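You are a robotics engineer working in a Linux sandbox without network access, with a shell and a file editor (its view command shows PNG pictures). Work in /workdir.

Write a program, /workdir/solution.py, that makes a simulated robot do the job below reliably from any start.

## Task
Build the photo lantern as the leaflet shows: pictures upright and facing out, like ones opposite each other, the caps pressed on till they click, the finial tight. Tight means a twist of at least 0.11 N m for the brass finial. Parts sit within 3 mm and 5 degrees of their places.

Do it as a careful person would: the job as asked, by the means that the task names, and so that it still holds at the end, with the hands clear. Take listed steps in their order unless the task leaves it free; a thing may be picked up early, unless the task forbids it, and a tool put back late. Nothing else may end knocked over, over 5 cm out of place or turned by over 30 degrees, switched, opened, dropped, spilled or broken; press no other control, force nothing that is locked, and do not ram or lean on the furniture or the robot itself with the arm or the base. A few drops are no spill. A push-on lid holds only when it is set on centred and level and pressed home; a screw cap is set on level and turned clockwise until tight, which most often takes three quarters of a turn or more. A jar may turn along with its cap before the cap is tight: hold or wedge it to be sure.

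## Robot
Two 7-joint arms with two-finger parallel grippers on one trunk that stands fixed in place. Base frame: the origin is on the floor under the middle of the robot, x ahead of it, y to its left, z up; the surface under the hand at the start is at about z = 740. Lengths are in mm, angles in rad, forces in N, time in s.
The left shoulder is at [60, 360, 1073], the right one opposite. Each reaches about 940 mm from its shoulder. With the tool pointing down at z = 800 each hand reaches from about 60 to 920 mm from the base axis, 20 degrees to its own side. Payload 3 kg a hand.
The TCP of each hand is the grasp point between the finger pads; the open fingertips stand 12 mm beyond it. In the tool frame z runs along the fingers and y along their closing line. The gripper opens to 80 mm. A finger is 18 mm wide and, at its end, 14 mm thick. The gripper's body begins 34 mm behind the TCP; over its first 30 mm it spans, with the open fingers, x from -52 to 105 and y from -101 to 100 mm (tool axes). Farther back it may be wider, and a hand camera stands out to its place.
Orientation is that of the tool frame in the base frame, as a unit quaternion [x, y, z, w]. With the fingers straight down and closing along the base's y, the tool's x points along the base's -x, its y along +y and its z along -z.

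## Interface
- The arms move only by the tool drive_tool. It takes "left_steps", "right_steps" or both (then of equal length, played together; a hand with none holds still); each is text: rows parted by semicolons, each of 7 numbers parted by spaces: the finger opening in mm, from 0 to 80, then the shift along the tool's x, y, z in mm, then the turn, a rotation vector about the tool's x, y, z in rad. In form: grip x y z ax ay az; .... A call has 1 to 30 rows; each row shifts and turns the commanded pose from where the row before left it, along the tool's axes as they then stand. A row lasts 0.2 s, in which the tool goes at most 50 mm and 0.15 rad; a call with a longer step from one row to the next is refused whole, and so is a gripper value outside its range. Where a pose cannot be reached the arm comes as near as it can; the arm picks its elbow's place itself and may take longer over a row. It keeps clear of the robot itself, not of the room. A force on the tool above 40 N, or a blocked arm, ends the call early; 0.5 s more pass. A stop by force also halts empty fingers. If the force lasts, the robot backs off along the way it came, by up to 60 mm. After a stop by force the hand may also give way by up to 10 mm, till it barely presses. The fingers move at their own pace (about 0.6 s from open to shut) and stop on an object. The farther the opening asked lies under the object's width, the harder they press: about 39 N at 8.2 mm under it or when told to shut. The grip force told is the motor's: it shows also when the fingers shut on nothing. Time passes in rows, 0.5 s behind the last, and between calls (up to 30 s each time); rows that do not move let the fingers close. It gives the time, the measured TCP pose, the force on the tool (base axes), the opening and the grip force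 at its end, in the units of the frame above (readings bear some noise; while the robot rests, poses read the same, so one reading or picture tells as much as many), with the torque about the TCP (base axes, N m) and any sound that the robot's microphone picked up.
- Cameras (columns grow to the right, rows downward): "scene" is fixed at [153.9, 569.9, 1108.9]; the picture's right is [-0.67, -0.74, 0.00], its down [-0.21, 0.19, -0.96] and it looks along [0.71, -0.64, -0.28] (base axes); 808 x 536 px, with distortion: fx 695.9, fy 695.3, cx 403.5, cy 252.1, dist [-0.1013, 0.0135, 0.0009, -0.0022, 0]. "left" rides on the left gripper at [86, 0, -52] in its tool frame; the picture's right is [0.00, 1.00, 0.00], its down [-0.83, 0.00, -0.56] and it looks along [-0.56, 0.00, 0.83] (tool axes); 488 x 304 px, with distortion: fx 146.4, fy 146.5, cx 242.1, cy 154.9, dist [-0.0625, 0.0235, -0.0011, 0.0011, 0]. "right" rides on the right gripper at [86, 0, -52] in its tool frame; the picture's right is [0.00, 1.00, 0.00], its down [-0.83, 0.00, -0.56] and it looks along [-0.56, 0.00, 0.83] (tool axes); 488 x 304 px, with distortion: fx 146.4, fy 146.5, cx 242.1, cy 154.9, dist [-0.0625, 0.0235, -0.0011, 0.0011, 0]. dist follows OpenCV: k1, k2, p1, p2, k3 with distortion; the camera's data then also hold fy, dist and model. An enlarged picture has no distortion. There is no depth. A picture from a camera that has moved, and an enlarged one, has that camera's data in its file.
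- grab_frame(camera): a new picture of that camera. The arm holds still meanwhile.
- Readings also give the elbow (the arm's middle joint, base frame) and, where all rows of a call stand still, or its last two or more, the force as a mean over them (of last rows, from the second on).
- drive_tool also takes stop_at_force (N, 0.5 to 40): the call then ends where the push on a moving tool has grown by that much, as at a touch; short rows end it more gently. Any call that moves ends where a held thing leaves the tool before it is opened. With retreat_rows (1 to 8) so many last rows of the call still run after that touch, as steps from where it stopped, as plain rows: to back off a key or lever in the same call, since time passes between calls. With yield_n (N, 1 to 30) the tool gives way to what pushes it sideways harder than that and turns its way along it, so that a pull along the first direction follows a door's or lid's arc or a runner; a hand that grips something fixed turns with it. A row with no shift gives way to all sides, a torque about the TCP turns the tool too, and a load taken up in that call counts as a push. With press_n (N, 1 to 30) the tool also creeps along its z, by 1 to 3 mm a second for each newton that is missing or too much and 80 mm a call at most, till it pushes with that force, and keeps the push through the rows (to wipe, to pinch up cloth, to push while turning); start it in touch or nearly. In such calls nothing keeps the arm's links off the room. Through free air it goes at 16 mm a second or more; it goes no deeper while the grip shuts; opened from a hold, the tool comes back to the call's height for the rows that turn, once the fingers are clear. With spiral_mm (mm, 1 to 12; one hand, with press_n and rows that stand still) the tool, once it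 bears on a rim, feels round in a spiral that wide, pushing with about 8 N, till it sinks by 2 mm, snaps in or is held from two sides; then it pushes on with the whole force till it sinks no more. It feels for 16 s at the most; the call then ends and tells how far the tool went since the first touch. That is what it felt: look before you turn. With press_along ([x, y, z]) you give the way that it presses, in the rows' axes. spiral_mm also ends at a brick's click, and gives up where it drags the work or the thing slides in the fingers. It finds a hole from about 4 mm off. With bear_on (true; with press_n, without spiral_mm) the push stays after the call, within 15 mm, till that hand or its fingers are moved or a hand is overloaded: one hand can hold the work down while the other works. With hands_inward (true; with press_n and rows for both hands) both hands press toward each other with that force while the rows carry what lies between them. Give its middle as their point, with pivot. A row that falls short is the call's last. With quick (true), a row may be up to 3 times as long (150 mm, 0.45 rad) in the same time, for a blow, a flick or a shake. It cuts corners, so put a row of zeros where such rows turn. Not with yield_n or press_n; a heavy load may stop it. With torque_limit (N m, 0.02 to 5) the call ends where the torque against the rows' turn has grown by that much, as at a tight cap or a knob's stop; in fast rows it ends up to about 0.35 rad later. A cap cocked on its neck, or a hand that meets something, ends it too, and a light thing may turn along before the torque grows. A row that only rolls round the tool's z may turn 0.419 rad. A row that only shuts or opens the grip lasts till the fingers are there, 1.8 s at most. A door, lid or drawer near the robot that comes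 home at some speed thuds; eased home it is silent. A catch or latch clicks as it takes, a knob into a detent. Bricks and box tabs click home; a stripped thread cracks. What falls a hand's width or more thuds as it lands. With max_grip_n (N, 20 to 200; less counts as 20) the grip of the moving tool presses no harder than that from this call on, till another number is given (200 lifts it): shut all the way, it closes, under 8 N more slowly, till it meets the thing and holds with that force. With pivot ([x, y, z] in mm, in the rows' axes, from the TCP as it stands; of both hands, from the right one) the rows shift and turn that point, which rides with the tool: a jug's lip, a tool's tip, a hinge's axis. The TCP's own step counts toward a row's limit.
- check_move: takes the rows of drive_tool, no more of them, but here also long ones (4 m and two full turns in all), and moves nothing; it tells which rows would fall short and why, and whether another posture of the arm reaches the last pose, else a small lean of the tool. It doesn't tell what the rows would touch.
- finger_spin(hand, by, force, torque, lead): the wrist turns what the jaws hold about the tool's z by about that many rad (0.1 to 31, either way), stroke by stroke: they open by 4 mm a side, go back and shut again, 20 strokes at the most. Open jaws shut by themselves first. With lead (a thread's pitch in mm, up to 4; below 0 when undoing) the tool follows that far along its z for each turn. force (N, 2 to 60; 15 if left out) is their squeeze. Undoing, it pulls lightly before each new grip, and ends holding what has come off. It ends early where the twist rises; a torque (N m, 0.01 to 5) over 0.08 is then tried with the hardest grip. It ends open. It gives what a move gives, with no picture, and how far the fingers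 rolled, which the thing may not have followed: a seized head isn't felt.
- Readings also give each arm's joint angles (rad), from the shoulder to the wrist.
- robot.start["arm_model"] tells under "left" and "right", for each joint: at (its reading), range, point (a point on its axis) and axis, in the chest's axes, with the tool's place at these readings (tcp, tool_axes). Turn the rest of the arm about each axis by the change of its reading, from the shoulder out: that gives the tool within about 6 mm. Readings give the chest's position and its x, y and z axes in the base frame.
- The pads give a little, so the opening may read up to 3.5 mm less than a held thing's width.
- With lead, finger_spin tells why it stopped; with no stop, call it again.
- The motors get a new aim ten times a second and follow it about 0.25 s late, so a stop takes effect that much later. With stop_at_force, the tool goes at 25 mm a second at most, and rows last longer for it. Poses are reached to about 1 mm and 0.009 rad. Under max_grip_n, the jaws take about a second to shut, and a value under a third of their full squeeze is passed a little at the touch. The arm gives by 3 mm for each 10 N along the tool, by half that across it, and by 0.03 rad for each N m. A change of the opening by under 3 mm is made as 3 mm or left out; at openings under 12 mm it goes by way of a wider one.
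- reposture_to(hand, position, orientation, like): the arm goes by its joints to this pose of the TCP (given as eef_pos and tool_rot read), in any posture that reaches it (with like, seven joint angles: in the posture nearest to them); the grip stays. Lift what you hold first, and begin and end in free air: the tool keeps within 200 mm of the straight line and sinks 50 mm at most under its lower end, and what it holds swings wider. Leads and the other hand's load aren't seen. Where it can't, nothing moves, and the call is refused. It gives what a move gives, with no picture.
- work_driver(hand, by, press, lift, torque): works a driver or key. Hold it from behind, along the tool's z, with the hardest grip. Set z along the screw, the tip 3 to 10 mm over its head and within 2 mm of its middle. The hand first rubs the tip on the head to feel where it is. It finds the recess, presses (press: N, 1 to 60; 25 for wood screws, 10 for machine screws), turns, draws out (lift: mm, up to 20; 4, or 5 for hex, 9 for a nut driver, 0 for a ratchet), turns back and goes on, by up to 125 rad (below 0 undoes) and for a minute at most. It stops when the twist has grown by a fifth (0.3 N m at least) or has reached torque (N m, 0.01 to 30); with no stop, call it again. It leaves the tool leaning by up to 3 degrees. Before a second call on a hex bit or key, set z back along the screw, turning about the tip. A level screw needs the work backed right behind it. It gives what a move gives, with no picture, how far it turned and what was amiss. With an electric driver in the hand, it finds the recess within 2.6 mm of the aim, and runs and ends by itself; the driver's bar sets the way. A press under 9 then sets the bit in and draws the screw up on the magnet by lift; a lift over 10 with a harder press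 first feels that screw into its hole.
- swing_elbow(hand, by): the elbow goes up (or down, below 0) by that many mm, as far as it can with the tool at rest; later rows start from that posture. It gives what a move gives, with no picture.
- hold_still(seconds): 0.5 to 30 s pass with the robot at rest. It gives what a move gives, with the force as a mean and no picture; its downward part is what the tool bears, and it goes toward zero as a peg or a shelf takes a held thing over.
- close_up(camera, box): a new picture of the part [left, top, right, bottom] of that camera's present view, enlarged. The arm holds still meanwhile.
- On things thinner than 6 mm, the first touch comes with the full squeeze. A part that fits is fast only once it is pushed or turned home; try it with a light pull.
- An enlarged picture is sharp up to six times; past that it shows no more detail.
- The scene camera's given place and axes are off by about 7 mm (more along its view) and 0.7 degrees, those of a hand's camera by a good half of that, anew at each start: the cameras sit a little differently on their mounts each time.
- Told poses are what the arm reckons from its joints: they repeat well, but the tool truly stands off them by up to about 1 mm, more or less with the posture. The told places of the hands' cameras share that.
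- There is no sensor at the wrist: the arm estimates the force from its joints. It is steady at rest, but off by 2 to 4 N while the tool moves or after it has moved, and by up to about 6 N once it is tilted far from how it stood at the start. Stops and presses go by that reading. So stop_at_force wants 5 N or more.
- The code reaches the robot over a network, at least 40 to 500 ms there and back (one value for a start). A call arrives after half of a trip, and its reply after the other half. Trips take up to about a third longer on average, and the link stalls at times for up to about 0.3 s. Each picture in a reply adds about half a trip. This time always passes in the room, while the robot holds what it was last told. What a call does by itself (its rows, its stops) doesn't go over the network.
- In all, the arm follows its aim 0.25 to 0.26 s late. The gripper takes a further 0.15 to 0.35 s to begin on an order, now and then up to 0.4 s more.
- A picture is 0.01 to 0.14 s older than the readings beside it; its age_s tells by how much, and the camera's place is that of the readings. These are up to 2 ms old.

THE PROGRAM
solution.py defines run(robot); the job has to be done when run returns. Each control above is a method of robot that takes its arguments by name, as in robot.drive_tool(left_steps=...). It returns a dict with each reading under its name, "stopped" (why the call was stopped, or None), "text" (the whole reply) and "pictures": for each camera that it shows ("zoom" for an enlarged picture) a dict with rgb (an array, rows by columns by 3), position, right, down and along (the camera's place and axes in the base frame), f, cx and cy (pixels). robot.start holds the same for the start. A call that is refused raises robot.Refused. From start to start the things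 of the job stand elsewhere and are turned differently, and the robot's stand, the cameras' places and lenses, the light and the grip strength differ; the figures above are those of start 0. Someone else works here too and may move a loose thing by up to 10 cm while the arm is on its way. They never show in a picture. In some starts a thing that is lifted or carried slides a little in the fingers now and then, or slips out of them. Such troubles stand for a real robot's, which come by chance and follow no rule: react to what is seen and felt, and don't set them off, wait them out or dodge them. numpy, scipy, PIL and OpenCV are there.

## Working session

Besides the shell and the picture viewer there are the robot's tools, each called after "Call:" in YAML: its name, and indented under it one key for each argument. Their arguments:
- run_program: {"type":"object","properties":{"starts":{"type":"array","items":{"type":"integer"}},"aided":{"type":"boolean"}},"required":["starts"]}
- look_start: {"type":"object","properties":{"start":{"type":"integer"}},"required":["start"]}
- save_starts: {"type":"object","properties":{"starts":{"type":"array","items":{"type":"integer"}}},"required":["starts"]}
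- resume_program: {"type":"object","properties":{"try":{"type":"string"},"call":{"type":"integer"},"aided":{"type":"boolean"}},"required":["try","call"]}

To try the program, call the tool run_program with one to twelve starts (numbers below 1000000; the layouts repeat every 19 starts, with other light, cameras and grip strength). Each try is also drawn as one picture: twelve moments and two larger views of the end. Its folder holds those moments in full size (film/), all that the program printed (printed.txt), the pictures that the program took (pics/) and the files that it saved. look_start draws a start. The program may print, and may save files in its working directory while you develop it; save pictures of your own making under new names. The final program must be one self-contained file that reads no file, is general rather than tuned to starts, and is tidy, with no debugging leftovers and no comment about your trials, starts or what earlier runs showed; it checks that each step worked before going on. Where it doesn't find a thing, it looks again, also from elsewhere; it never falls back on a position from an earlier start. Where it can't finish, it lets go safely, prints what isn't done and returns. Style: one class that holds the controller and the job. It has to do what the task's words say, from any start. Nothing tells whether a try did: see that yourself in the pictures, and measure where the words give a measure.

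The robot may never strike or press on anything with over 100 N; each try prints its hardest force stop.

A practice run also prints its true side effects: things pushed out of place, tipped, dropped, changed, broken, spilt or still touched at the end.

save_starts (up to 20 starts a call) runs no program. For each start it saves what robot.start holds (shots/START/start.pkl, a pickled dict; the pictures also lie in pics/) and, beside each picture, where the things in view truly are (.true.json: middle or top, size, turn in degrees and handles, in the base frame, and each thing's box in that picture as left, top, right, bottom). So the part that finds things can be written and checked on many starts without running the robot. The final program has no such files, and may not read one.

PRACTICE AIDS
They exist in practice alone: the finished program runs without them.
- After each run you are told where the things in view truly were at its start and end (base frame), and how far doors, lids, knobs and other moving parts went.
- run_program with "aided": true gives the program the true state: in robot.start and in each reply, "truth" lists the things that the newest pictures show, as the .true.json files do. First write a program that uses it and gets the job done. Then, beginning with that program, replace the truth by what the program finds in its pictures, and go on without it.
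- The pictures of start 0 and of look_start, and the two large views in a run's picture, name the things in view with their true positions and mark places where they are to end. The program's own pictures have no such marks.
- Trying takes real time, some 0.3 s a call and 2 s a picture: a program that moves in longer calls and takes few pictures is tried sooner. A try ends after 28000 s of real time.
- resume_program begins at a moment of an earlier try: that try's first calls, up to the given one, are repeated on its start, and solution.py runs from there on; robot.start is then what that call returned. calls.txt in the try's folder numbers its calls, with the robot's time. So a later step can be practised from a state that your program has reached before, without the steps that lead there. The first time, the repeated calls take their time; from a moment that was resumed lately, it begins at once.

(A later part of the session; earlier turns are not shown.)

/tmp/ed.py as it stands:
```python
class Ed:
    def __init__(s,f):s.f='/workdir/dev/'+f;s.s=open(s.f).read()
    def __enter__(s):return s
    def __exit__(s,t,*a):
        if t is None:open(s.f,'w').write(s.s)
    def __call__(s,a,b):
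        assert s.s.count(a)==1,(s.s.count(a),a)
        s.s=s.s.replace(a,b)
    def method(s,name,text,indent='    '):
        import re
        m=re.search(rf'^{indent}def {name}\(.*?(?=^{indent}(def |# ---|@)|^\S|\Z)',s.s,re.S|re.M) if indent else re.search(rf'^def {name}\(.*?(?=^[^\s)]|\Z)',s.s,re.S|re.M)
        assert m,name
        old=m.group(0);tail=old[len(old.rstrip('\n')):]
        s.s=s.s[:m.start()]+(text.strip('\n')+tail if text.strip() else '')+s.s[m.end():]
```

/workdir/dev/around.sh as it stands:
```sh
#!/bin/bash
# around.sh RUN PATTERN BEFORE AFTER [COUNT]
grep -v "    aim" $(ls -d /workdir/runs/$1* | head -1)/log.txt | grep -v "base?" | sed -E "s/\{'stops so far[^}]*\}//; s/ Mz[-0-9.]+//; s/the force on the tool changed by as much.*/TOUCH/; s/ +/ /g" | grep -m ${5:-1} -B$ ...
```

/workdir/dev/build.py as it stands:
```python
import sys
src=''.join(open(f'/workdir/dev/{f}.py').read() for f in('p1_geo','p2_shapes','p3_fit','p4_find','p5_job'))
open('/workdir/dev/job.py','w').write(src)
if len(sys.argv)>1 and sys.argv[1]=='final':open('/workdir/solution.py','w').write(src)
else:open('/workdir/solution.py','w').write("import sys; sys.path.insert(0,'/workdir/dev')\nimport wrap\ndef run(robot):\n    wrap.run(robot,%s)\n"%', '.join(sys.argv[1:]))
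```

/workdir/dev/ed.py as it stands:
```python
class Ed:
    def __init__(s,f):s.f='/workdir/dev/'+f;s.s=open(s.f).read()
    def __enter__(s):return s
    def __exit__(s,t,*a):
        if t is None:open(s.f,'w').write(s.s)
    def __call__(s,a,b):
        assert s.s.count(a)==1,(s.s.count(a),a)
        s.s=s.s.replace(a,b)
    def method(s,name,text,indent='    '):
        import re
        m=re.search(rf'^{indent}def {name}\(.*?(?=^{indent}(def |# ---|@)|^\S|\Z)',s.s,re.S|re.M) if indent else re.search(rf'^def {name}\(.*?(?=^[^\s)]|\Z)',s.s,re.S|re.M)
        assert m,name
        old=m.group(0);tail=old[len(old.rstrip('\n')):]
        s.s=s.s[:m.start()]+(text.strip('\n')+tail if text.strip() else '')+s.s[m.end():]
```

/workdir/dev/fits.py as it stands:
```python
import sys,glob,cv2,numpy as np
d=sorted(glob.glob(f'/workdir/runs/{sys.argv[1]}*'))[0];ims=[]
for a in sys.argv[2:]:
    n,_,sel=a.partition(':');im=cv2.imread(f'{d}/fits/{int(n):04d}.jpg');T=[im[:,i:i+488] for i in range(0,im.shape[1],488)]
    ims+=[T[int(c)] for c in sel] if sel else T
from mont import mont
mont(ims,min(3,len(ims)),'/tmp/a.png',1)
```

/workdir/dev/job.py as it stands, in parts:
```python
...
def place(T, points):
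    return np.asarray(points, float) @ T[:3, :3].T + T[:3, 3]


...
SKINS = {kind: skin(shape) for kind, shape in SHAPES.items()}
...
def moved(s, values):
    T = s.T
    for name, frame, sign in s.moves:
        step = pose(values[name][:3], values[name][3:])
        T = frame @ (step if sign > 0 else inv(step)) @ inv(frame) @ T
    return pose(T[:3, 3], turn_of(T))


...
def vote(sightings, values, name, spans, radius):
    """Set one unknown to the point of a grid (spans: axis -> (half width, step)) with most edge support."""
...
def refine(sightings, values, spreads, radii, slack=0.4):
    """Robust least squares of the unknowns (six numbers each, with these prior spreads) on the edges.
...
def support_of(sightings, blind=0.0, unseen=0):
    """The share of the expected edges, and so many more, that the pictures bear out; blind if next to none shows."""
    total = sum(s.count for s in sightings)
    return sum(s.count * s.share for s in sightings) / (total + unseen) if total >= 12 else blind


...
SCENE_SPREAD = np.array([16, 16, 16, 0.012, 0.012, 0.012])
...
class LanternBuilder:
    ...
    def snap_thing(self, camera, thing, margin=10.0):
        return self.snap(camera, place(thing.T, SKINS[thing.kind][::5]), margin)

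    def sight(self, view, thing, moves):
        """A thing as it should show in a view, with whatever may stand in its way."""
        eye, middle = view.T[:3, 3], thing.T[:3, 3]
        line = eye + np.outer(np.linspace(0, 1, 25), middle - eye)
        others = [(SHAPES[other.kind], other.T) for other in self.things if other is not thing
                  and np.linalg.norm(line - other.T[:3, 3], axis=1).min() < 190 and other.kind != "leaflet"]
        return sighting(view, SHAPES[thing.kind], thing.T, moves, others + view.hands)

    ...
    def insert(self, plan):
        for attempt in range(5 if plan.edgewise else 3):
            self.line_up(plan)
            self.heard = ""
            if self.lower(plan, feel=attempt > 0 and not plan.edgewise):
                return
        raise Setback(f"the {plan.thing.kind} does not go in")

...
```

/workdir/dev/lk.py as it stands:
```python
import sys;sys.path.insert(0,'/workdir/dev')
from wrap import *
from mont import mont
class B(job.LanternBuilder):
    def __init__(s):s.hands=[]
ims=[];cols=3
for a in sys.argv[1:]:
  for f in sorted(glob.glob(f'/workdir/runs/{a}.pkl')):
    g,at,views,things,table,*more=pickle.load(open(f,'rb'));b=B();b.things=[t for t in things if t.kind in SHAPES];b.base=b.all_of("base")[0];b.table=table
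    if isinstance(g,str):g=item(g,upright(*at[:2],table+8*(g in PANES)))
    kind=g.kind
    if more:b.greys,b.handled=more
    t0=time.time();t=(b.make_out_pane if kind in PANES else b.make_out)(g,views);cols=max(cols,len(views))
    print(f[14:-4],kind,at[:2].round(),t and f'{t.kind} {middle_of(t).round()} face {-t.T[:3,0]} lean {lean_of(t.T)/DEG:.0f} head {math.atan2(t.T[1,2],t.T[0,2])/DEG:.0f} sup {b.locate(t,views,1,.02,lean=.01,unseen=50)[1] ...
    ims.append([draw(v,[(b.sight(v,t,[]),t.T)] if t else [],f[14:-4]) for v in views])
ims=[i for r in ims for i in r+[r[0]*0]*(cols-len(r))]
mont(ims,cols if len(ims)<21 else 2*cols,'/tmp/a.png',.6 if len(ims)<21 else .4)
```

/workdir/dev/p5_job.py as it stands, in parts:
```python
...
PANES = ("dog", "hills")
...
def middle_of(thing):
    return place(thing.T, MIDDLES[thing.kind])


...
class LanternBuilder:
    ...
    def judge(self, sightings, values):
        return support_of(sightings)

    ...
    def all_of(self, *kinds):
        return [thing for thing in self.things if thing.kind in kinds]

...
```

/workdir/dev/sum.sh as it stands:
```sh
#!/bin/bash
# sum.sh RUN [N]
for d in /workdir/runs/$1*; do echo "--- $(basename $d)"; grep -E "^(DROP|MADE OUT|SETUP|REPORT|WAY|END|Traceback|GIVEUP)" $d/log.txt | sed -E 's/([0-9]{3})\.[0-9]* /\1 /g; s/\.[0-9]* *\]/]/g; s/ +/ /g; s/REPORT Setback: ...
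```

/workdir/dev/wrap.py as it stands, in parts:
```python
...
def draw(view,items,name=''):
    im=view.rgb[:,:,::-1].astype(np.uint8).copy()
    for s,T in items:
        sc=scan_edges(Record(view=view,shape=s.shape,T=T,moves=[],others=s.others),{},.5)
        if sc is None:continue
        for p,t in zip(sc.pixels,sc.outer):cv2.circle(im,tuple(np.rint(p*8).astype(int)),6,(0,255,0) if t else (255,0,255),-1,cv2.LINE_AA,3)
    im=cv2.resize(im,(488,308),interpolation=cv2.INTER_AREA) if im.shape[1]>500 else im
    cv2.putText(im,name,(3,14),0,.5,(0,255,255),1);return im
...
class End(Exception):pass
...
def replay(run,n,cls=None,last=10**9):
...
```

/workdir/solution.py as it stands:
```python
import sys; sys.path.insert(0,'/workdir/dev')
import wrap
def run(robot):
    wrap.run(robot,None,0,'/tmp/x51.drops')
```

```bash
cd /workdir/dev && grep -E "^PLAN (dog|hills)" ../runs/051_start181/log.txt | cut -c1-200; W=250 ./around.sh 051_start181 "met something" 26 3
```

```text
PLAN dog left cost 6.9 from [739.19 309.21 747.57] seat [45. -0. 24.] tilt 10 spot [  0.   -18.    85.89] yaw 90>-75 stretch 596 644 lean -1 (2.5s)
PLAN dog left cost 5.5 from [829.87 197.12 747.58] seat [-45.   0.  24.] tilt 10 spot [ 0.   18.   85.89] yaw -90>-75 stretch 687 574 lean 1 (0.5s)
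PLAN hills left cost 5.6 from [740.38 196.85 747.66] seat [ -0. -45.  24.] tilt 10 spot [ 0.   18.   85.89] yaw -90>15 stretch 604 638 lean -0 (0.5s)
PLAN hills left cost 5.6 from [829.54 309.54 747.6 ] seat [ 0. 45. 24.] tilt -10 spot [  0.   -18.    85.89] yaw -90>-165 stretch 685 574 lean 1 (0.5s)
PLAN hills left cost 5.5 from [736.44 196.67 747.91] seat [ 0. 45. 24.] tilt -10 spot [  0.   -18.    85.89] yaw -89>-165 stretch 625 574 lean -0 (0.5s)
PLAN hills left cost 5.5 from [736.86 183.3  747.93] seat [ 0. 45. 24.] tilt -10 spot [  0.   -18.    85.89] yaw -89>-165 stretch 630 573 lean -0 (0.9s)
 off<lower 0.52 -0.75 3.7
#663 t670.3 l set_grip<let_go<finish n2 {'max_grip_n': 200} p[702.1,-25.1,848.7] F[2.6,0.6,0.7] w12.2/0.0 q1.43,0.95 
#664 t671.9 l let_go<finish n5 p[703.0,-24.6,878.6] F[2.5,0.3,-0.3] w12.2/0.0 q1.44,0.94 
 fit133 measure<confirm 0.73 l1.00/28 l1.00/20 s1.00/45 s0.93/28 r0.90/20 r0.88/17 l1.00/11 l0.90/20 s0.00/23 s0.00/59 r0.87/69 r0.81/77 base=[ 0.01 0.13 0.29 -0.17 0.13 1.52] part=[-0.09 0. -0.61 0.94 -2.32 -2.89] scene=[ 1.77 0.78 -1.64 0.21 0.24 -
 off<confirm 0.25 -0.91 5.1
==== hills call 670 real 907 cpu 79
PLAN hills left cost 5.6 from [829.54 309.54 747.6 ] seat [ 0. 45. 24.] tilt -10 spot [ 0. -18. 85.89] yaw -90>-165 stretch 685 574 lean 1 (0.5s)
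#671 t675.0 l travel<travel<reach_for<grasp n3 p[702.1,-24.8,898.8] F[1.6,1.0,0.1] w12.2/0.2 q1.44,0.93 
#672 t677.5 l swing_to<travel<travel<reach_for<grasp<take n1 p[724.5,133.9,899.3] F[1.9,0.1,-0.8] w12.2/0.1 q1.57,-0.32 
#673 t679.6 l swing_to<travel<travel<reach_for<grasp<take n1 p[748.3,291.7,899.7] F[1.0,0.1,0.2] w12.2/0.0 q1.61,-1.30 
 fit134 locate<follow 0.99 l0.99/79 thing=[ -1.67 -0.57 -0.01 0. -17.2 8.37]
#675 t681.5 l swing_to<travel<travel<reach_for<grasp<take n1 p[824.6,290.8,899.1] F[0.9,0.4,0.0] w12.2/0.2 q1.09,-1.35 
 fit135 locate<follow 0.99 l0.99/79 l1.00/61 thing=[ 2.28 0.09 0.02 0. -27.72 1.27]
#677 t684.1 l reach_for<grasp<take n2 {'stop_at_force': 15} p[824.8,291.3,855.7] F[1.8,-0.1,0.8] w12.2/0.1 q1.10,-1.34 
 fit136 locate<follow 0.99 l0.99/79 l1.00/61 l1.00/53 thing=[ 2.28 -0. 0.02 0. -27.11 0.36]
#679 t685.8 l reach_for<grasp<take n2 {'stop_at_force': 9} p[824.8,291.1,833.6] F[1.1,0.6,1.0] w12.2/0.0 q1.09,-1.33 
#680 t687.2 l set_grip<grasp<take n2 {'max_grip_n': 200} p[825.0,291.3,833.7] F[2.1,0.6,1.2] w1.4/33.2 q1.09,-1.33 
#681 t689.2 l take n7 p[824.7,291.3,853.3] F[1.9,1.1,-1.1] w1.4/33.3 q1.09,-1.33 
#682 t690.8 l travel<travel<line_up<insert n5 p[825.0,291.7,972.0] F[2.3,0.7,-0.3] w1.4/33.1 q1.02,-1.37 
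#683 t692.5 l swing_to<travel<travel<line_up<insert n1 p[751.7,176.5,971.9] F[2.4,0.5,-0.4] w1.4/32.7 q1.52,-1.81 
#684 t694.0 l swing_to<travel<travel<line_up<insert n1 p[678.9,62.2,972.2] F[1.6,0.9,-0.3] w1.4/32.7 q1.73,-2.29 
 fit137 measure<line_up 0.52 l0.94/69 l0.98/65 l0.98/85 s0.03/224 s0.02/49 r0.84/68 r0.93/28 l1.00/14 l1.00/59 l1.00/25 s0.00/34 s0.00/59 r0.69/16 r0.70/10 base=[ 0.08 0.36 -0.52 0.12 0.01 1.93] part=[-0.33 -0.01 -0.48 3.83 -0.41 1.52] scene=[ 1.7 0.
 fit138 measure<line_up 0.68 l0.84/63 l0.83/72 l0.81/91 s0.86/219 s1.00/51 r0.03/58 r0.07/28 l1.00/14 l1.00/59 l1.00/25 s0.00/33 s0.01/70 r0.81/16 r0.70/10 base=[ 0.05 0.38 -0.03 0.08 -0.01 2.68] part=[12.88 -0.05 6.03 3.3 -5.91 1.12] scene=[ 1.62 5.
 off<line_up 12.94 118.45 7.8
#692 t698.1 l line_up<insert n3 p[665.8,59.1,965.7] F[1.5,0.3,-0.9] w1.4/33.1 q1.79,-2.26 
#693 t699.7 l line_up<insert n1 {'stop_at_force': 9} p[666.0,58.8,953.5] F[1.2,0.4,1.3] w1.4/33.2 q1.80,-2.26 stopped in row 1 (left hand): TOUCH
REPORT Setback: the hills met something over its seat. | call 693
#694 t701.5 l back_off<back_off n6 p[665.9,59.4,973.0] F[1.9,0.2,-1.0] w1.4/32.8 q1.79,-2.27 
#695 t702.8 l back_off<back_off n3 p[666.0,59.3,975.2] F[1.4,-0.1,-1.0] w1.4/32.6 q1.78,-2.27 
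#696 t704.7 l swing_to<travel<travel<park<survey<find_base n1 p[600.7,149.2,1063.2] F[3.0,0.1,-0.1] w1.4/33.2 q1.96,-1.45 
```

```bash
cd /workdir/dev && grep -h "calibrate_scene" ../runs/05[01]*/log.txt | cut -c1-200; grep -E "fit.*measure" ../runs/051_start181/log.txt | grep -oE " s[01]\.[0-9]+/[0-9]+" | tr -d '\n' | cut -c1-1500; echo; N=$(grep calibrate_scene ../runs/051_start181/log.txt | grep -oE "fit[0-9]+" | head -1 | tr -d fit); python3 fits.py 051_start181 $N 137:3456 138:3456; sed -n 1,163p p3_fit.py
```

```text
  fit30 calibrate_scene<get_ready 1.00 s1.00/110 mount=[ 5.   -1.41 -8.95 -8.52 -6.98 -8.69]
  fit30 calibrate_scene<get_ready 1.00 s1.00/125 mount=[ 2.38  6.8  -7.58 -8.92 -6.73  1.9 ]
  fit30 calibrate_scene<get_ready 0.98 s0.98/119 mount=[ 1.73  2.73 -0.03  1.32 -5.48  4.17]
  fit30 calibrate_scene<get_ready 1.00 s1.00/135 mount=[  4.74   1.67  -0.47  -3.64 -11.58  11.41]
  fit30 calibrate_scene<get_ready 1.00 s1.00/132 mount=[ 9.54 -2.46  7.73  3.14  5.09  2.8 ]
  fit30 calibrate_scene<get_ready 0.96 s0.96/128 mount=[ 8.06 -5.52 -5.57 -7.55 -8.87 -2.65]
  fit30 calibrate_scene<get_ready 0.98 s0.98/118 mount=[  3.05  -5.1  -12.96   2.93   9.56   2.66]
  fit30 calibrate_scene<get_ready 1.00 s1.00/127 mount=[ 1.77  2.26  0.73 14.53 -4.71 -0.73]
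  fit30 calibrate_scene<get_ready 1.00 s1.00/130 mount=[  4.11  -2.28 -19.91  17.98 -10.1  -11.37]
  fit30 calibrate_scene<get_ready 0.99 s0.99/144 mount=[-2.85  3.24 -3.72 -1.77  1.01  7.3 ]
  fit28 calibrate_scene<get_ready 0.99 s0.99/137 mount=[ -2.83  -0.78   7.96   0.47 -12.9   -0.46]
  fit27 calibrate_scene<get_ready 1.00 s1.00/122 mount=[-3.07 -7.62 -0.26 -4.64  6.71 -0.83]
  fit27 calibrate_scene<get_ready 1.00 s1.00/142 mount=[ 6.32  4.23 -1.92 -7.87  1.16 -0.73]
  fit28 calibrate_scene<get_ready 1.00 s1.00/131 mount=[ 1.03  0.37  4.75  1.54 -1.39 -8.89]
  fit27 calibrate_scene<get_ready 0.99 s0.99/132 mount=[  7.67   9.18  -3.38 -16.59 -14.93   8.06]
  fit27 calibrate_scene<get_ready 0.99 s0.99/143 mount=[  2.11   0.66   2.74  -5.98   7.83 -10.32]
  fit27 calibrate_scene<get_ready 1.00 s1.00/144 mount=[ 1.73  0.5   2.64 -2.33 -2.02  3.02]
  fit28 calibrate_scene<get_ready 0.51 s0.51/129 mount=[  5.43 -27.6    6.54 -28.16  13.61   6.37]
  fit32 calibrate_scene<get_ready 1.00 s1.00/137 mount=[ -2.91  24.3  -13.01  27.2    2.22  -5.89]
  fit27 calibrate_scene<get_ready 1.00 s1.00/131 mount=[ 3.92  0.49  0.61 -5.42 -4.44  2.07]
  fit27 calibrate_scene<get_ready 0.98 s0.98/130 mount=[-5.64  6.88  3.54 -2.84  0.73 -4.95]
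  fit26 calibrate_scene<get_ready 0.95 s0.95/131 mount=[  6.3   -3.29 -22.04   6.33  15.45  13.45]
  fit28 calibrate_scene<get_ready 1.00 s1.00/115 mount=[ 4.01 -0.19 -7.8   0.52 -2.3   3.36]
 s0.09/45 s0.08/25 s0.44/124 s0.02/174 s0.11/44 s0.08/25 s0.43/124 s0.02/173 s0.00/19 s0.00/11 s0.10/199 s0.09/129 s0.00/20 s0.00/12 s0.10/199 s0.08/131 s0.06/18 s0.09/11 s0.07/199 s0.09/126 s0.05/19 s0.08/12 s0.09/198 s0.09/127 s0.00/13 s0.11/18 s0.09/173 s0.07/104 s0.00/13 s0.11/19 s0.11/173 s0.07/110 s0.06/52 s0.03/32 s0.17/223 s0.19/139 s0.05/180 s0.03/38 s0.40/47 s0.04/140 s0.03/182 s0.03/38 s0.37/43 s0.10/141 s0.20/204 s0.18/125 s0.10/169 s0.10/124 s0.19/206 s0.20/127 s0.10/169 s0.09/125 s0.07/188 s0.07/117 s0.10/166 s0.07/117 s0.23/194 s0.22/120 s0.08/165 s0.08/120 s0.22/118 s0.18/74 s0.11/134 s0.11/91 s0.04/151 s0.04/93 s0.15/119 s0.15/81 s0.20/154 s0.11/93 s0.16/120 s0.17/81 s0.00/130 s0.00/0 s0.00/0 s0.10/87 s0.00/130 s0.00/0 s0.00/0 s0.12/89 s0.00/129 s0.00/15 s0.00/10 s0.07/90 s0.02/125 s0.11/9 s0.00/10 s0.07/90 s0.01/130 s0.00/15 s0.00/12 s0.10/87 s0.02/127 s0.07/14 s0.00/12 s0.08/85 s0.00/129 s0.00/15 s0.00/12 s0.10/82 s0.00/129 s0.00/15 s0.00/12 s0.10/82 s0.00/59 s0.00/37 s0.16/43 s0.12/75 s0.00/60 s0.00/36 s0.20/44 s0.12/74 s0.05/92 s0.05/56 s0.02/46 s0.06/90 s0.11/93 s0.13/55 s0.02/45 s0.07/90 s0.01/138 s0.00/24 s0.00/20 s0.09/81 s0.35/135 s0.15/20 s0.00/20 s0.10/83 s0.04/139 s0.03/35 s0.00/30 s0.09/75 s0.04/137 s0.03/35 s0.00/30 s0.09/75 s0.52/101 s0.52/63 s0.05/44 s0.13/54 s0.38/135 s0.41/85 s0.05/57 s0.11/63 s0.03/119 s0.00/0 s0.00/0 s0.09/65 s0.39/121 s0.00/0 s0.00/0 s0.08/53 s0.02/122 s0.00/18 s0.00/11 s0.11/53 s0.02/127 s0.05/22 s0.00/11 s0.11/53 s0.02/

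# ---------------------------------------------------------------- fitting shapes to pictures

FULL_LIGHT = 80.0


def make_view(picture, camera, tool_at=None):
    """An undistorted picture with its camera's told pose and its light, warmth and green channels."""
    told, tool = pose(picture["position"]), None
    told[:3, :3] = Rotation.from_matrix(np.array([picture[k] for k in ("right", "down", "along")]).T).as_matrix()
    if tool_at is not None:
        tool = told @ inv(CAMERA_MOUNT)
        tool[:3, 3] = tool_at
        told = tool @ CAMERA_MOUNT
    rgb = picture["rgb"].astype(np.float32)
    mix = np.array([[1 / 3, 1 / 3, 1 / 3], [0.5, 0, -0.5], [-0.25, 0.5, -0.25]], np.float32)
    return Record(camera=camera, told=told, T=told, tool=tool, f=picture["f"], rgb=rgb,
                  centre=np.array([picture["cx"], picture["cy"]]), size=np.array(rgb.shape[1::-1]),
                  channels=cv2.GaussianBlur(rgb @ mix.T, (0, 0), 0.8))


def project(view, points):
    """Pixels and depths of points in the base frame."""
    local = place(inv(view.T), points)
    depth = local[..., 2]
    return view.centre + view.f * local[..., :2] / np.maximum(depth, 1.0)[..., None], depth


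def sample(image, pixels):
    pixels = pixels.astype(np.float32)
    return cv2.remap(image, pixels[..., 0], pixels[..., 1], cv2.INTER_LINEAR, borderMode=cv2.BORDER_REPLICATE)


def sighting(view, shape, T, moves, others=()):
    """A shape expected at T in a view. moves: (unknown's name, its frame, sign); others may hide it."""
    return Record(view=view, shape=shape, T=T, moves=list(moves), others=list(others))


def moved(s, values):
    T = s.T
    for name, frame, sign in s.moves:
        step = pose(values[name][:3], values[name][3:])
        T = frame @ (step if sign > 0 else inv(step)) @ inv(frame) @ T
    return pose(T[:3, 3], turn_of(T))


def scan_edges(s, values, radius):
    """How strong an edge the picture shows at each pixel across the shape's expected edges; more in the shade."""
    view, T = s.view, moved(s, values)
    eye = view.T[:3, 3]
    scale = view.f / max(np.linalg.norm(T[:3, 3] - eye), 60.0)
    local, ways, tone = outline(s.shape, place(inv(T), eye), max(0.7, 7 / scale))
    points = place(T, local)
    pixels, depth = project(view, points)
    keep = (depth > 20) & (pixels > 4).all(axis=1) & (pixels < view.size - 5).all(axis=1)
    for shape, U in s.others:
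        if keep.any():
            back = inv(U)
            ends = points[keep] - 2.5 * unit(points[keep] - eye)
            keep[keep] = ~blocked(shape, place(back, eye), place(back, ends), -0.3)
    if keep.sum() < 3:
        return None
    local, points, pixels, depth, tone = local[keep], points[keep], pixels[keep], depth[keep], tone[keep]
    along = unit(project(view, points + 0.1 * ways[keep] @ T[:3, :3].T)[0] - pixels)
    normal = np.c_[-along[:, 1], along[:, 0]]
    reach = np.maximum(radius * view.f / depth, 2.0)
    half = int(min(reach.max(), 120)) + 3
    offsets = np.arange(-half, half + 1)
    line = pixels[:, None] + offsets[None, :, None] * normal[:, None]
    profile = np.mean([sample(view.channels, line + d * along[:, None]) for d in (-2.5, -1.2, 0, 1.2, 2.5)], axis=0)
    shade = np.clip(profile[:, half - 4:half + 5, :1].mean(axis=1, keepdims=True) / FULL_LIGHT, 0.5, 1)
    slope = np.gradient(profile, axis=1) / shade
    signed = np.maximum((slope * tone[:, None]).sum(axis=2), 0)
    strength = np.where(tone.any(axis=1)[:, None], signed, np.linalg.norm(slope, axis=2))
    return Record(sighting=s, local=local, pixels=pixels, normal=normal, reach=reach, offsets=offsets,
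                  strength=strength, scale=view.f / depth, outer=tone.any(axis=1))


def edge_slopes(scan, values, columns):
    """The edges' present offsets in pixels, and how these change with each unknown."""
    s = scan.sighting
    points = place(moved(s, values), scan.local)
    pixels, depth = project(s.view, points)
    ray = (pixels - s.view.centre) / s.view.f
    push = np.c_[scan.normal, -(scan.normal * ray).sum(axis=1)] @ s.view.T[:3, :3].T * (s.view.f / depth)[:, None]
    J = np.zeros((len(points), 6 * len(columns)))
    for name, frame, sign in s.moves:
        k = 6 * columns.index(name)
        J[:, k:k + 3] += sign * push @ frame[:3, :3]
        J[:, k + 3:k + 6] += sign * np.cross(points - frame[:3, 3], push) @ frame[:3, :3]
    return ((pixels - scan.pixels) * scan.normal).sum(axis=1), J


def pick_edges(scan):
    """For each edge point the offset of the likeliest edge in the picture, and how clear that is."""
    g, rows = scan.strength, np.arange(len(scan.strength))
    peak = (g >= np.roll(g, 1, axis=1)) & (g > np.roll(g, -1, axis=1))
    nearness = scan.offsets / scan.reach[:, None]
    merit = np.where(peak & (np.abs(nearness) <= 1), g / (g + 12) * np.exp(-0.7 * nearness ** 2), 0)
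    merit[:, [0, -1]] = 0
    k = np.clip(merit.argmax(axis=1), 1, g.shape[1] - 2)
    before, best, after = g[rows, k - 1], g[rows, k], g[rows, k + 1]
    offset = scan.offsets[k] + np.clip(0.5 * (after - before) / np.maximum(2 * best - before - after, 1e-6), -1, 1)
    return offset, np.where(merit.max(axis=1) > 0, best ** 2 / (best ** 2 + 3.0 ** 2), 0)


def vote(sightings, values, name, spans, radius):
    """Set one unknown to the point of a grid (spans: axis -> (half width, step)) with most edge support."""
    columns = list(values)
    axes = [np.arange(-int(w / d), int(w / d) + 1) * d for w, d in spans.values()]
    grid = np.array(list(itertools.product(*axes)), np.float32)
    support = np.zeros(len(grid))
    for s in sightings:
        scan = scan_edges(s, values, radius)
        if scan is None:
            continue
        J = edge_slopes(scan, values, columns)[1][:, [6 * columns.index(name) + axis for axis in spans]]
        blur = 0.4 * np.abs(J * [d for _, d in spans.values()]).max(axis=1).mean()
        clear = ndimage.maximum_filter1d(scan.strength / (scan.strength + 8), 1 + 2 * int(blur), axis=1)
        clear = ndimage.gaussian_filter1d(clear, max(blur, 0.7), axis=1)
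        some = np.arange(0, len(J), 1 + len(J) // 400)
        k = np.clip(np.rint(grid @ J[some].T).astype(int) - scan.offsets[0], 0, len(scan.offsets) - 1)
        support += clear[some, k].sum(axis=1) * len(J) / len(some)
    values[name][list(spans)] += grid[support.argmax()]


def refine(sightings, values, spreads, radii, slack=0.4):
    """Robust least squares of the unknowns (six numbers each, with these prior spreads) on the edges.

    Leaves in each sighting how many edge points it has and what share of them lie within slack mm of an edge.
    """
    columns = [name for name in values if any(name == move[0] for s in sightings for move in s.moves)]
    spread = np.maximum(np.concatenate([spreads[name] for name in columns]), 1e-7)
    x = np.concatenate([values[name] for name in columns])
    H = np.eye(len(x))
    for radius in radii:
        scans = [scan for scan in (scan_edges(s, values, radius) for s in sightings) if scan is not None]
        picks = [pick_edges(scan) for scan in scans]
        for s in sightings:
            s.count, s.share = 0, 0.0
        for tolerance in (0.5, 0.3, 0.2):
            H, g = np.eye(len(x)), -x / spread
            for scan, (offset, clarity) in zip(scans, picks):
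                now, J = edge_slopes(scan, values, columns)
                miss = offset - now
                weight = clarity / (1 + (miss / np.maximum(tolerance * scan.reach, 0.6)) ** 2) / 2.0 ** 2
                J = J * spread
                H += J.T @ (J * weight[:, None])
                g += J.T @ (miss * weight)
                good = (np.abs(miss) < np.maximum(slack * scan.scale, 1.0)) & (clarity > 0.3)
                counted = scan.outer if scan.outer.sum() >= 10 else np.ones(len(good), bool)
                scan.sighting.count, scan.sighting.share = int(counted.sum()), float(good[counted].mean())
            x = x + np.linalg.solve(H, g) * spread
            values.update({name: x[6 * i:6 * i + 6].copy() for i, name in enumerate(columns)})
    doubt = np.sqrt(np.diag(np.linalg.inv(H))) * spread
    return {name: doubt[6 * i:6 * i + 6] for i, name in enumerate(columns)}


def support_of(sightings, blind=0.0, unseen=0):
    """The share of the expected edges, and so many more, that the pictures bear out; blind if next to none shows."""
    total = sum(s.count for s in sightings)
    return sum(s.count * s.share for s in sightings) / (total + unseen) if total >= 12 else blind

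Traceback (most recent call last):
  File "/workdir/dev/fits.py", line 5, in <module>
    ims+=[T[int(c)] for c in sel] if sel else T
          ~^^^^^^^^
IndexError: list index out of range
```

View /tmp/a.png

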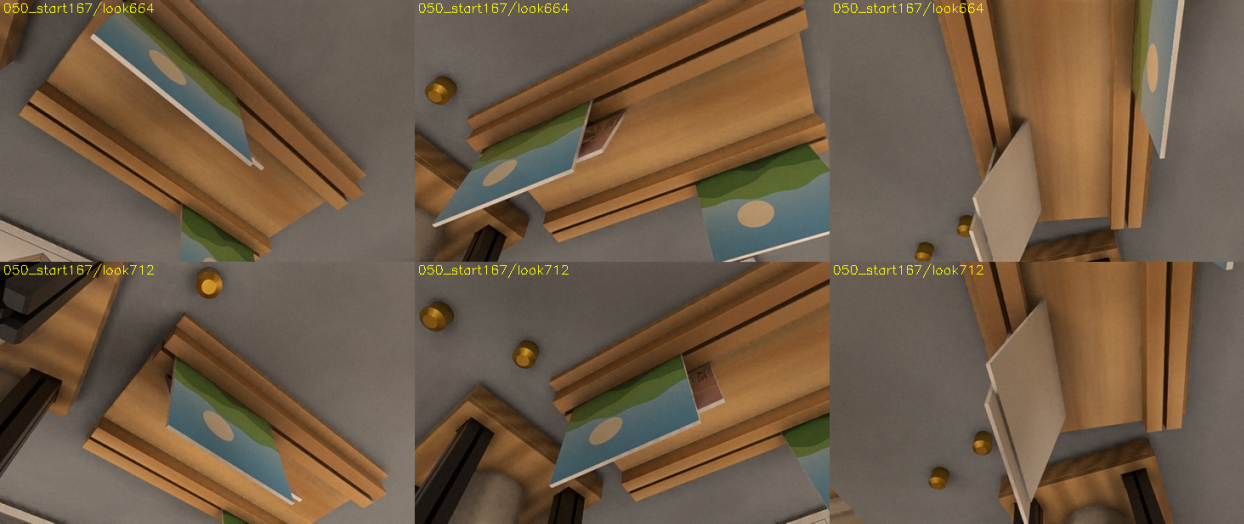

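```bash
cd /workdir/dev && cat > /tmp/sc.py <<'E'
import sys;sys.path.insert(0,'/workdir/dev')
from wrap import *
import wrap
class D(Dev):
    def calibrate_scene(s):
        v=s.snap_thing("scene", s.base, 30);ims=[]
        for radii in ((4,3,2,1.5,1,.7),(2,1.5,1,.7),(1.5,1,.7),(3,2,1.5,1,.7)):
            values={"mount":np.zeros(6)};S=[s.sight(v,s.base,[("mount",v.told,-1)])]
            vote(S, values, "mount", {0: (32, 0.8), 1: (32, 0.8)}, 45);v0=values['mount'].copy()
            refine(S, values, {"mount": SCENE_SPREAD}, radii);print(radii,v0[:2],values['mount']*[1,1,1,1e3,1e3,1e3],round(support_of(S),2))
            ims.append(draw(v,[(S[0],moved(S[0],values))]))
        cv2.imwrite('/tmp/a.png',np.hstack(ims[:2]));raise End()
replay(sys.argv[1],0,D)
E
python3 /tmp/sc.py 051_start181
```

```text
(4, 3, 2, 1.5, 1, 0.7) [16.8 -5.6] [  5.43 -27.6    6.54 -28.16  13.61   6.37] 0.51
(2, 1.5, 1, 0.7) [16.8 -5.6] [ 15.37 -13.33  -4.79  -8.74   1.79   2.4 ] 0.1
(1.5, 1, 0.7) [16.8 -5.6] [16.85 -4.57 -5.    1.68 -0.46 -2.63] 0.02
(3, 2, 1.5, 1, 0.7) [16.8 -5.6] [ 11.78 -29.44   2.44 -29.6    6.1    4.11] 0.59
END 
```

View /tmp/a.png

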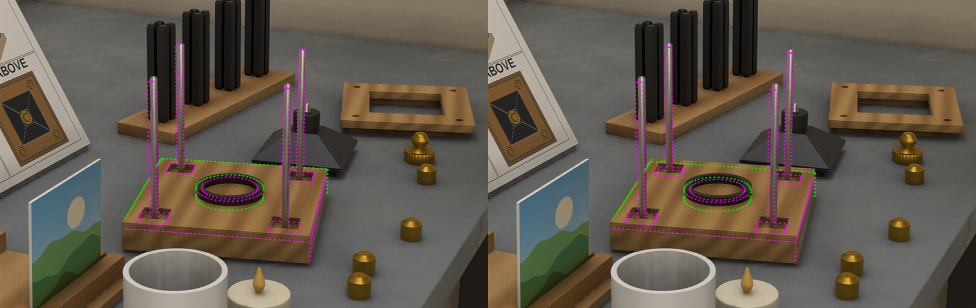

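```bash
cd /workdir/dev && python3 - <<'E'
from ed import Ed
with Ed('p5_job.py') as e:
    e.method('calibrate_scene','''
    def calibrate_scene(self):
        """A view of the bare base tells how the scene camera stands; it is used only if that fits well."""
        view, rough = self.snap_thing("scene", self.base, 30), {"mount": np.zeros(6)}
        sightings = [self.sight(view, self.base, [("mount", view.told, -1)])]
        vote(sightings, rough, "mount", {0: (32, 0.8), 1: (32, 0.8)}, 45)
        for x, y in itertools.product((0, 3, -3, 6, -6), repeat=2):
            values = {"mount": rough["mount"] + (x, y, 0, 0, 0, 0)}
            refine(sightings, values, {"mount": SCENE_SPREAD}, (4, 3, 2, 1.5, 1, 0.7))
            if self.judge(sightings, values) > 0.85:
                self.mounts["scene"], self.scene_helps = values["mount"], True
                return
''')
E
python3 build.py; cat > /tmp/sc.py <<'E'
import sys;sys.path.insert(0,'/workdir/dev')
from wrap import *
class D(Dev):
    def calibrate_scene(s):
        super().calibrate_scene();raise End()
replay(sys.argv[1],0,D)
E
python3 /tmp/sc.py 051_start181; grep calibrate_scene ../runs/rep/log.txt | cut -c1-150; python3 lk.py 051_start184/look738 051_start164/look1382 051_start172/look1263 051_start177/look937
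```

```text
END 
  fit28 calibrate_scene<calibrate_scene 0.51 s0.51/129 mount=[  5.43 -27.6    6.54 -28.16  13.61   6.37]
  fit29 calibrate_scene<calibrate_scene 1.00 s1.00/131 mount=[ 2.45 -2.27 -6.68  0.09 15.37  0.36]
051_start184/look738 frame [709.  31.] None 26s
051_start164/look1382 frame [762.   6.] None 26s
051_start172/look1263 finial [719.  31.] None 21s
051_start177/look937 cap [746. -15.] None 13s
```

View /tmp/a.png

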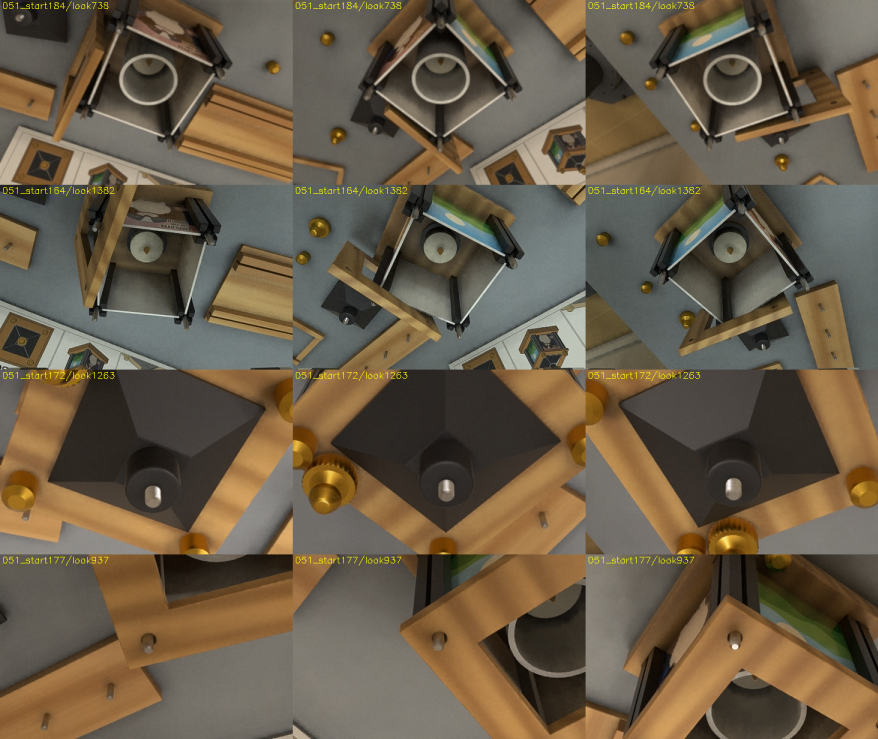

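```bash
cd /workdir/dev && python3 - <<'E'
from ed import Ed
with Ed('p5_job.py') as e:
    e.method('is_known','''
    def is_known(self, thing):
        """Whether a find coincides with a known part that looks like it."""
        alike = next((kinds for kinds in (PANES, ("cap", "finial")) if thing.kind in kinds), [thing.kind])
        return any(KDTree(place(other.T, SKINS[other.kind] * (0.5, 0.5, 1))).query(middle_of(thing))[0] < 8
                   for other in self.all_of(*alike))
''')
E
grep -E "^STOCK" ../runs/051_start177/log.txt | sed -n '5,7p' | grep -oE "(STOCK|cap\([^)]*\)|finial\([^)]*\))" | tr '\n' ' '; python3 build.py "{170:('050',853,'hills')}"; cat ../solution.py; grep -E "^85[2-4]" ../runs/050_start170/calls.txt | cut -c1-150
```

```text
STOCK cap(746,-15,860,82|0.98) cap(757,74,861,-97|0.97) finial(636,-113,740,-0|0.95) cap(579,4,740,-0|0.97) cap(595,47,740,-0|0.97) STOCK cap(746,-15,860,82|0.98) cap(757,75,861,-97|0.97) finial(636,-113,740,-0|0.95) cap(578,5,740,-0|0.97) cap(595,48,740,0|0.97) STOCK cap(758,74,861,-97|0.97) cap(746,-16,860,83|0.97) cap(668,85,860,-7|0.97) cap(592,-320,1129,0|0.00) import sys; sys.path.insert(0,'/workdir/dev')
import wrap
def run(robot):
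    wrap.run(robot,{170:('050',853,'hills')})
852 1248.1 s close_up
853 1248.7 s close_up
854 1255.5 s drive_tool
```

Call:
resume_program:
  try: "050_start170"
  call: 853

```text
start 170: the program ran to its end; ended at 1989 s after 487 calls; force stops 0; side effects: none; picture: runs/052_start170/film.png
truly, at the start (base frame, mm): lantern base middle [731.0, 38.0, 804.0], turned -87.0 degrees; battery tea light middle [635.0, 167.0, 760.0], turned -175.0 degrees; diffuser tube middle [635.0, 256.0, 775.0], turned -168.0 degrees; top frame middle [770.0, -305.0, 752.0], turned -97.0 degrees; lantern roof middle [760.0, -102.0, 766.0], turned -97.0 degrees; corner post middle [882.0, -37.0, 798.0], turned -86.0 degrees; dog picture pane middle [761.0, 327.0, 791.0], turned -103.0 degrees; corner post middle [886.0, -93.0, 798.0], turned -86.0 degrees; hills picture pane middle [735.0, 218.0, 791.0], turned -103.0 degrees; corner post middle [890.0, -148.0, 798.0], turned -86.0 degrees; dog picture pane middle [823.0, 197.0, 791.0], turned -103.0 degrees; corner post middle [894.0, -204.0, 798.0], turned -86.0 degrees; hills picture pane middle [849.0, 306.0, 791.0], turned -103.0 degrees; push cap middle [630.0, 112.0, 747.0], turned 175.0 degrees; push cap middle [636.0, 29.0, 747.0], turned -176.0 degrees; push cap middle [630.0, -113.0, 747.0], turned -168.0 degrees
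truly, at the end (base frame, mm): lantern base middle [731.0, 38.0, 804.0], turned -87.0 degrees; battery tea light middle [732.0, 37.0, 784.0], turned 144.0 degrees; diffuser tube middle [731.0, 38.0, 799.0], turned 166.0 degrees; top frame middle [770.0, -305.0, 752.0], turned -97.0 degrees; lantern roof middle [760.0, -102.0, 766.0], turned -97.0 degrees; corner post middle [779.0, -4.0, 805.0], turned 3.0 degrees; dog picture pane middle [777.0, 40.0, 807.0], turned 94.0 degrees; corner post middle [773.0, 86.0, 805.0], turned -86.0 degrees; hills picture pane middle [729.0, 83.0, 807.0], turned -176.0 degrees; corner post middle [689.0, -9.0, 805.0], turned 4.0 degrees; dog picture pane middle [686.0, 36.0, 807.0], turned -87.0 degrees; corner post middle [684.0, 80.0, 805.0], turned -87.0 degrees; hills picture pane middle [734.0, -7.0, 807.0], turned 3.0 degrees; push cap middle [630.0, 112.0, 747.0], turned 175.0 degrees; push cap middle [636.0, 29.0, 747.0], turned -176.0 degrees; push cap middle [630.0, -113.0, 747.0], turned -168.0 degrees
The lantern is built.
```

```bash
cd /workdir/dev; ./sum.sh 052_start170 60 | grep -v "SETUP none" | cut -c1-140; ./sum.sh 051_start177 200 | grep -A8 "DROP cap" | cut -c1-130; grep -E "^(STOCK|====|REPORT|MADE)" ../runs/051_start177/log.txt | grep -A12 "cap has slipped" | sed -E 's/(base|leaflet|tube|light|rack|post|dog|hills|frame|roof)\([^)]*\) ?//g' | cut -c1-200
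```

```text
--- 052_start170
SETUP hills left cost 62.9 yaw -32 tilt 15 at [741 62.54 841] > yaw -30 tilt 14 at [646 231 813] lean 90 None
the fingers missed the hills. #862
SAW hills at [731 76.38 803] #897 hills [730 74. 803] lean 90 head 148 sup 0.82 fit123
SETUP hills left cost 61.3 yaw -32 tilt 30 at [741 64.19 843] > yaw -60 tilt 28 at [636 240 814] lean 90 None
the fingers missed the hills. #910
SAW hills at [731 73.95 803] #945 hills [731 75.46 803] lean 90 head 150 sup 0.70 fit127
SETUP hills left cost 63.4 yaw -30 tilt 15 at [715 77.73 848] > yaw -30 tilt 14 at [621 258 819] lean 90 None
SAW hills at [627 237 777] #978 hills [637 256 740] lean 90 head -30 sup 0.80 fit130
SETUP hills left cost 22.1 yaw -30 tilt -40 at [651 247 756] > yaw -13 tilt 50 at [804 201 807] lean 90 rack
the hills does not go in. #1159
the hills had to be set down. #1189
SAW hills at [636 255 740] #1223 hills [637 255 740] lean 90 head -30 sup 0.73 fit155
SETUP hills left cost 22.1 yaw -30 tilt -40 at [652 247 756] > yaw -13 tilt 50 at [805 200 807] lean 90 rack
SAW hills at [821 197 790] #1285 hills [821 196 791 ] lean 0 head 151 sup 0.83 fit161
REPORT The lantern is built. #1340
END real 885 cpu 106
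DROP cap 10 of 12
the cap has slipped out. #877
the cap is not in the lantern. #907
SAW cap at [745 -14.54 868] #937 None
SAW cap at [586 -4. 747] #987 cap [578 4.79 747] lean 0 head 111 sup 0.71 fit140
SAW cap at [ 626 -102 747] #997 cap [ 637 -113 754 ] lean 8 head -168 sup 0.54 fit140
the cap met something over its seat. #1142
the cap met something over its seat. #1263
the cap met something over its seat. #1297
REPORT Setback: the cap has slipped out. | call 877
STOCK cap(746,-15,860,82|0.98) cap(757,74,861,-97|0.97) finial(636,-113,740,-0|0.95) cap(579,4,740,-0|0.97) cap(595,47,740,-0|0.97)
==== cap call 900 real 1373 cpu 115
REPORT Setback: the cap is not in the lantern. | call 907
STOCK cap(746,-15,860,82|0.98) cap(757,75,861,-97|0.97) finial(636,-113,740,-0|0.95) cap(578,5,740,-0|0.97) cap(595,48,740,0|0.97)
==== cap call 928 real 1447 cpu 134
MADE OUT cap at [745.67 -14.54 868.01] call 937 None 42s
MADE OUT cap at [586.    -4.   747.56] call 987 cap [578.41   4.79 747.78] face [-1. -0. -0.] lean 0 head 111 sup 0.71 fit140 28s
MADE OUT cap at [ 626.   -102.    747.56] call 997 cap [ 637.14 -113.11  754.9 ] face [ 0.36 -0.93  0.02] lean 8 head -168 sup 0.54 fit140 54s
==== cap call 1038 real 1769 cpu 176
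==== cap call 1084 real 1873 cpu 182
REPORT Setback: the cap met something over its seat. | call 1142
STOCK cap(758,74,861,-97|0.97) cap(746,-16,860,83|0.97) cap(668,85,860,-7|0.97) cap(592,-320,1129,0|0.00) 
```

```bash
cd /workdir/dev && ls && wc -l p*.py && cat build.py && ls ../runs | tail -5
```

```text
__pycache__
around.sh
bak
bak2
bak3
bak4
bak5
bak6
bak7
build.py
ed.py
fits.py
job.py
kin.py
layouts.pkl
lib.py
lk.py
mont.py
off.py
p1_geo.py
p2_shapes.py
p3_fit.py
p4_find.py
p5_job.py
p5_old.py
rec.py
sum.sh
sv.py
t4.py
top.py
undef.py
virt.py
wrap.py
   210 p1_geo.py
   122 p2_shapes.py
   163 p3_fit.py
   194 p4_find.py
  1711 p5_job.py
   973 p5_old.py
  3373 total
import sys
src=''.join(open(f'/workdir/dev/{f}.py').read() for f in('p1_geo','p2_shapes','p3_fit','p4_find','p5_job'))
open('/workdir/dev/job.py','w').write(src)
if len(sys.argv)>1 and sys.argv[1]=='final':open('/workdir/solution.py','w').write(src)
else:open('/workdir/solution.py','w').write("import sys; sys.path.insert(0,'/workdir/dev')\nimport wrap\ndef run(robot):\n    wrap.run(robot,%s)\n"%', '.join(sys.argv[1:]))
051_start183
051_start184
051_start185
052_start170
rep
```

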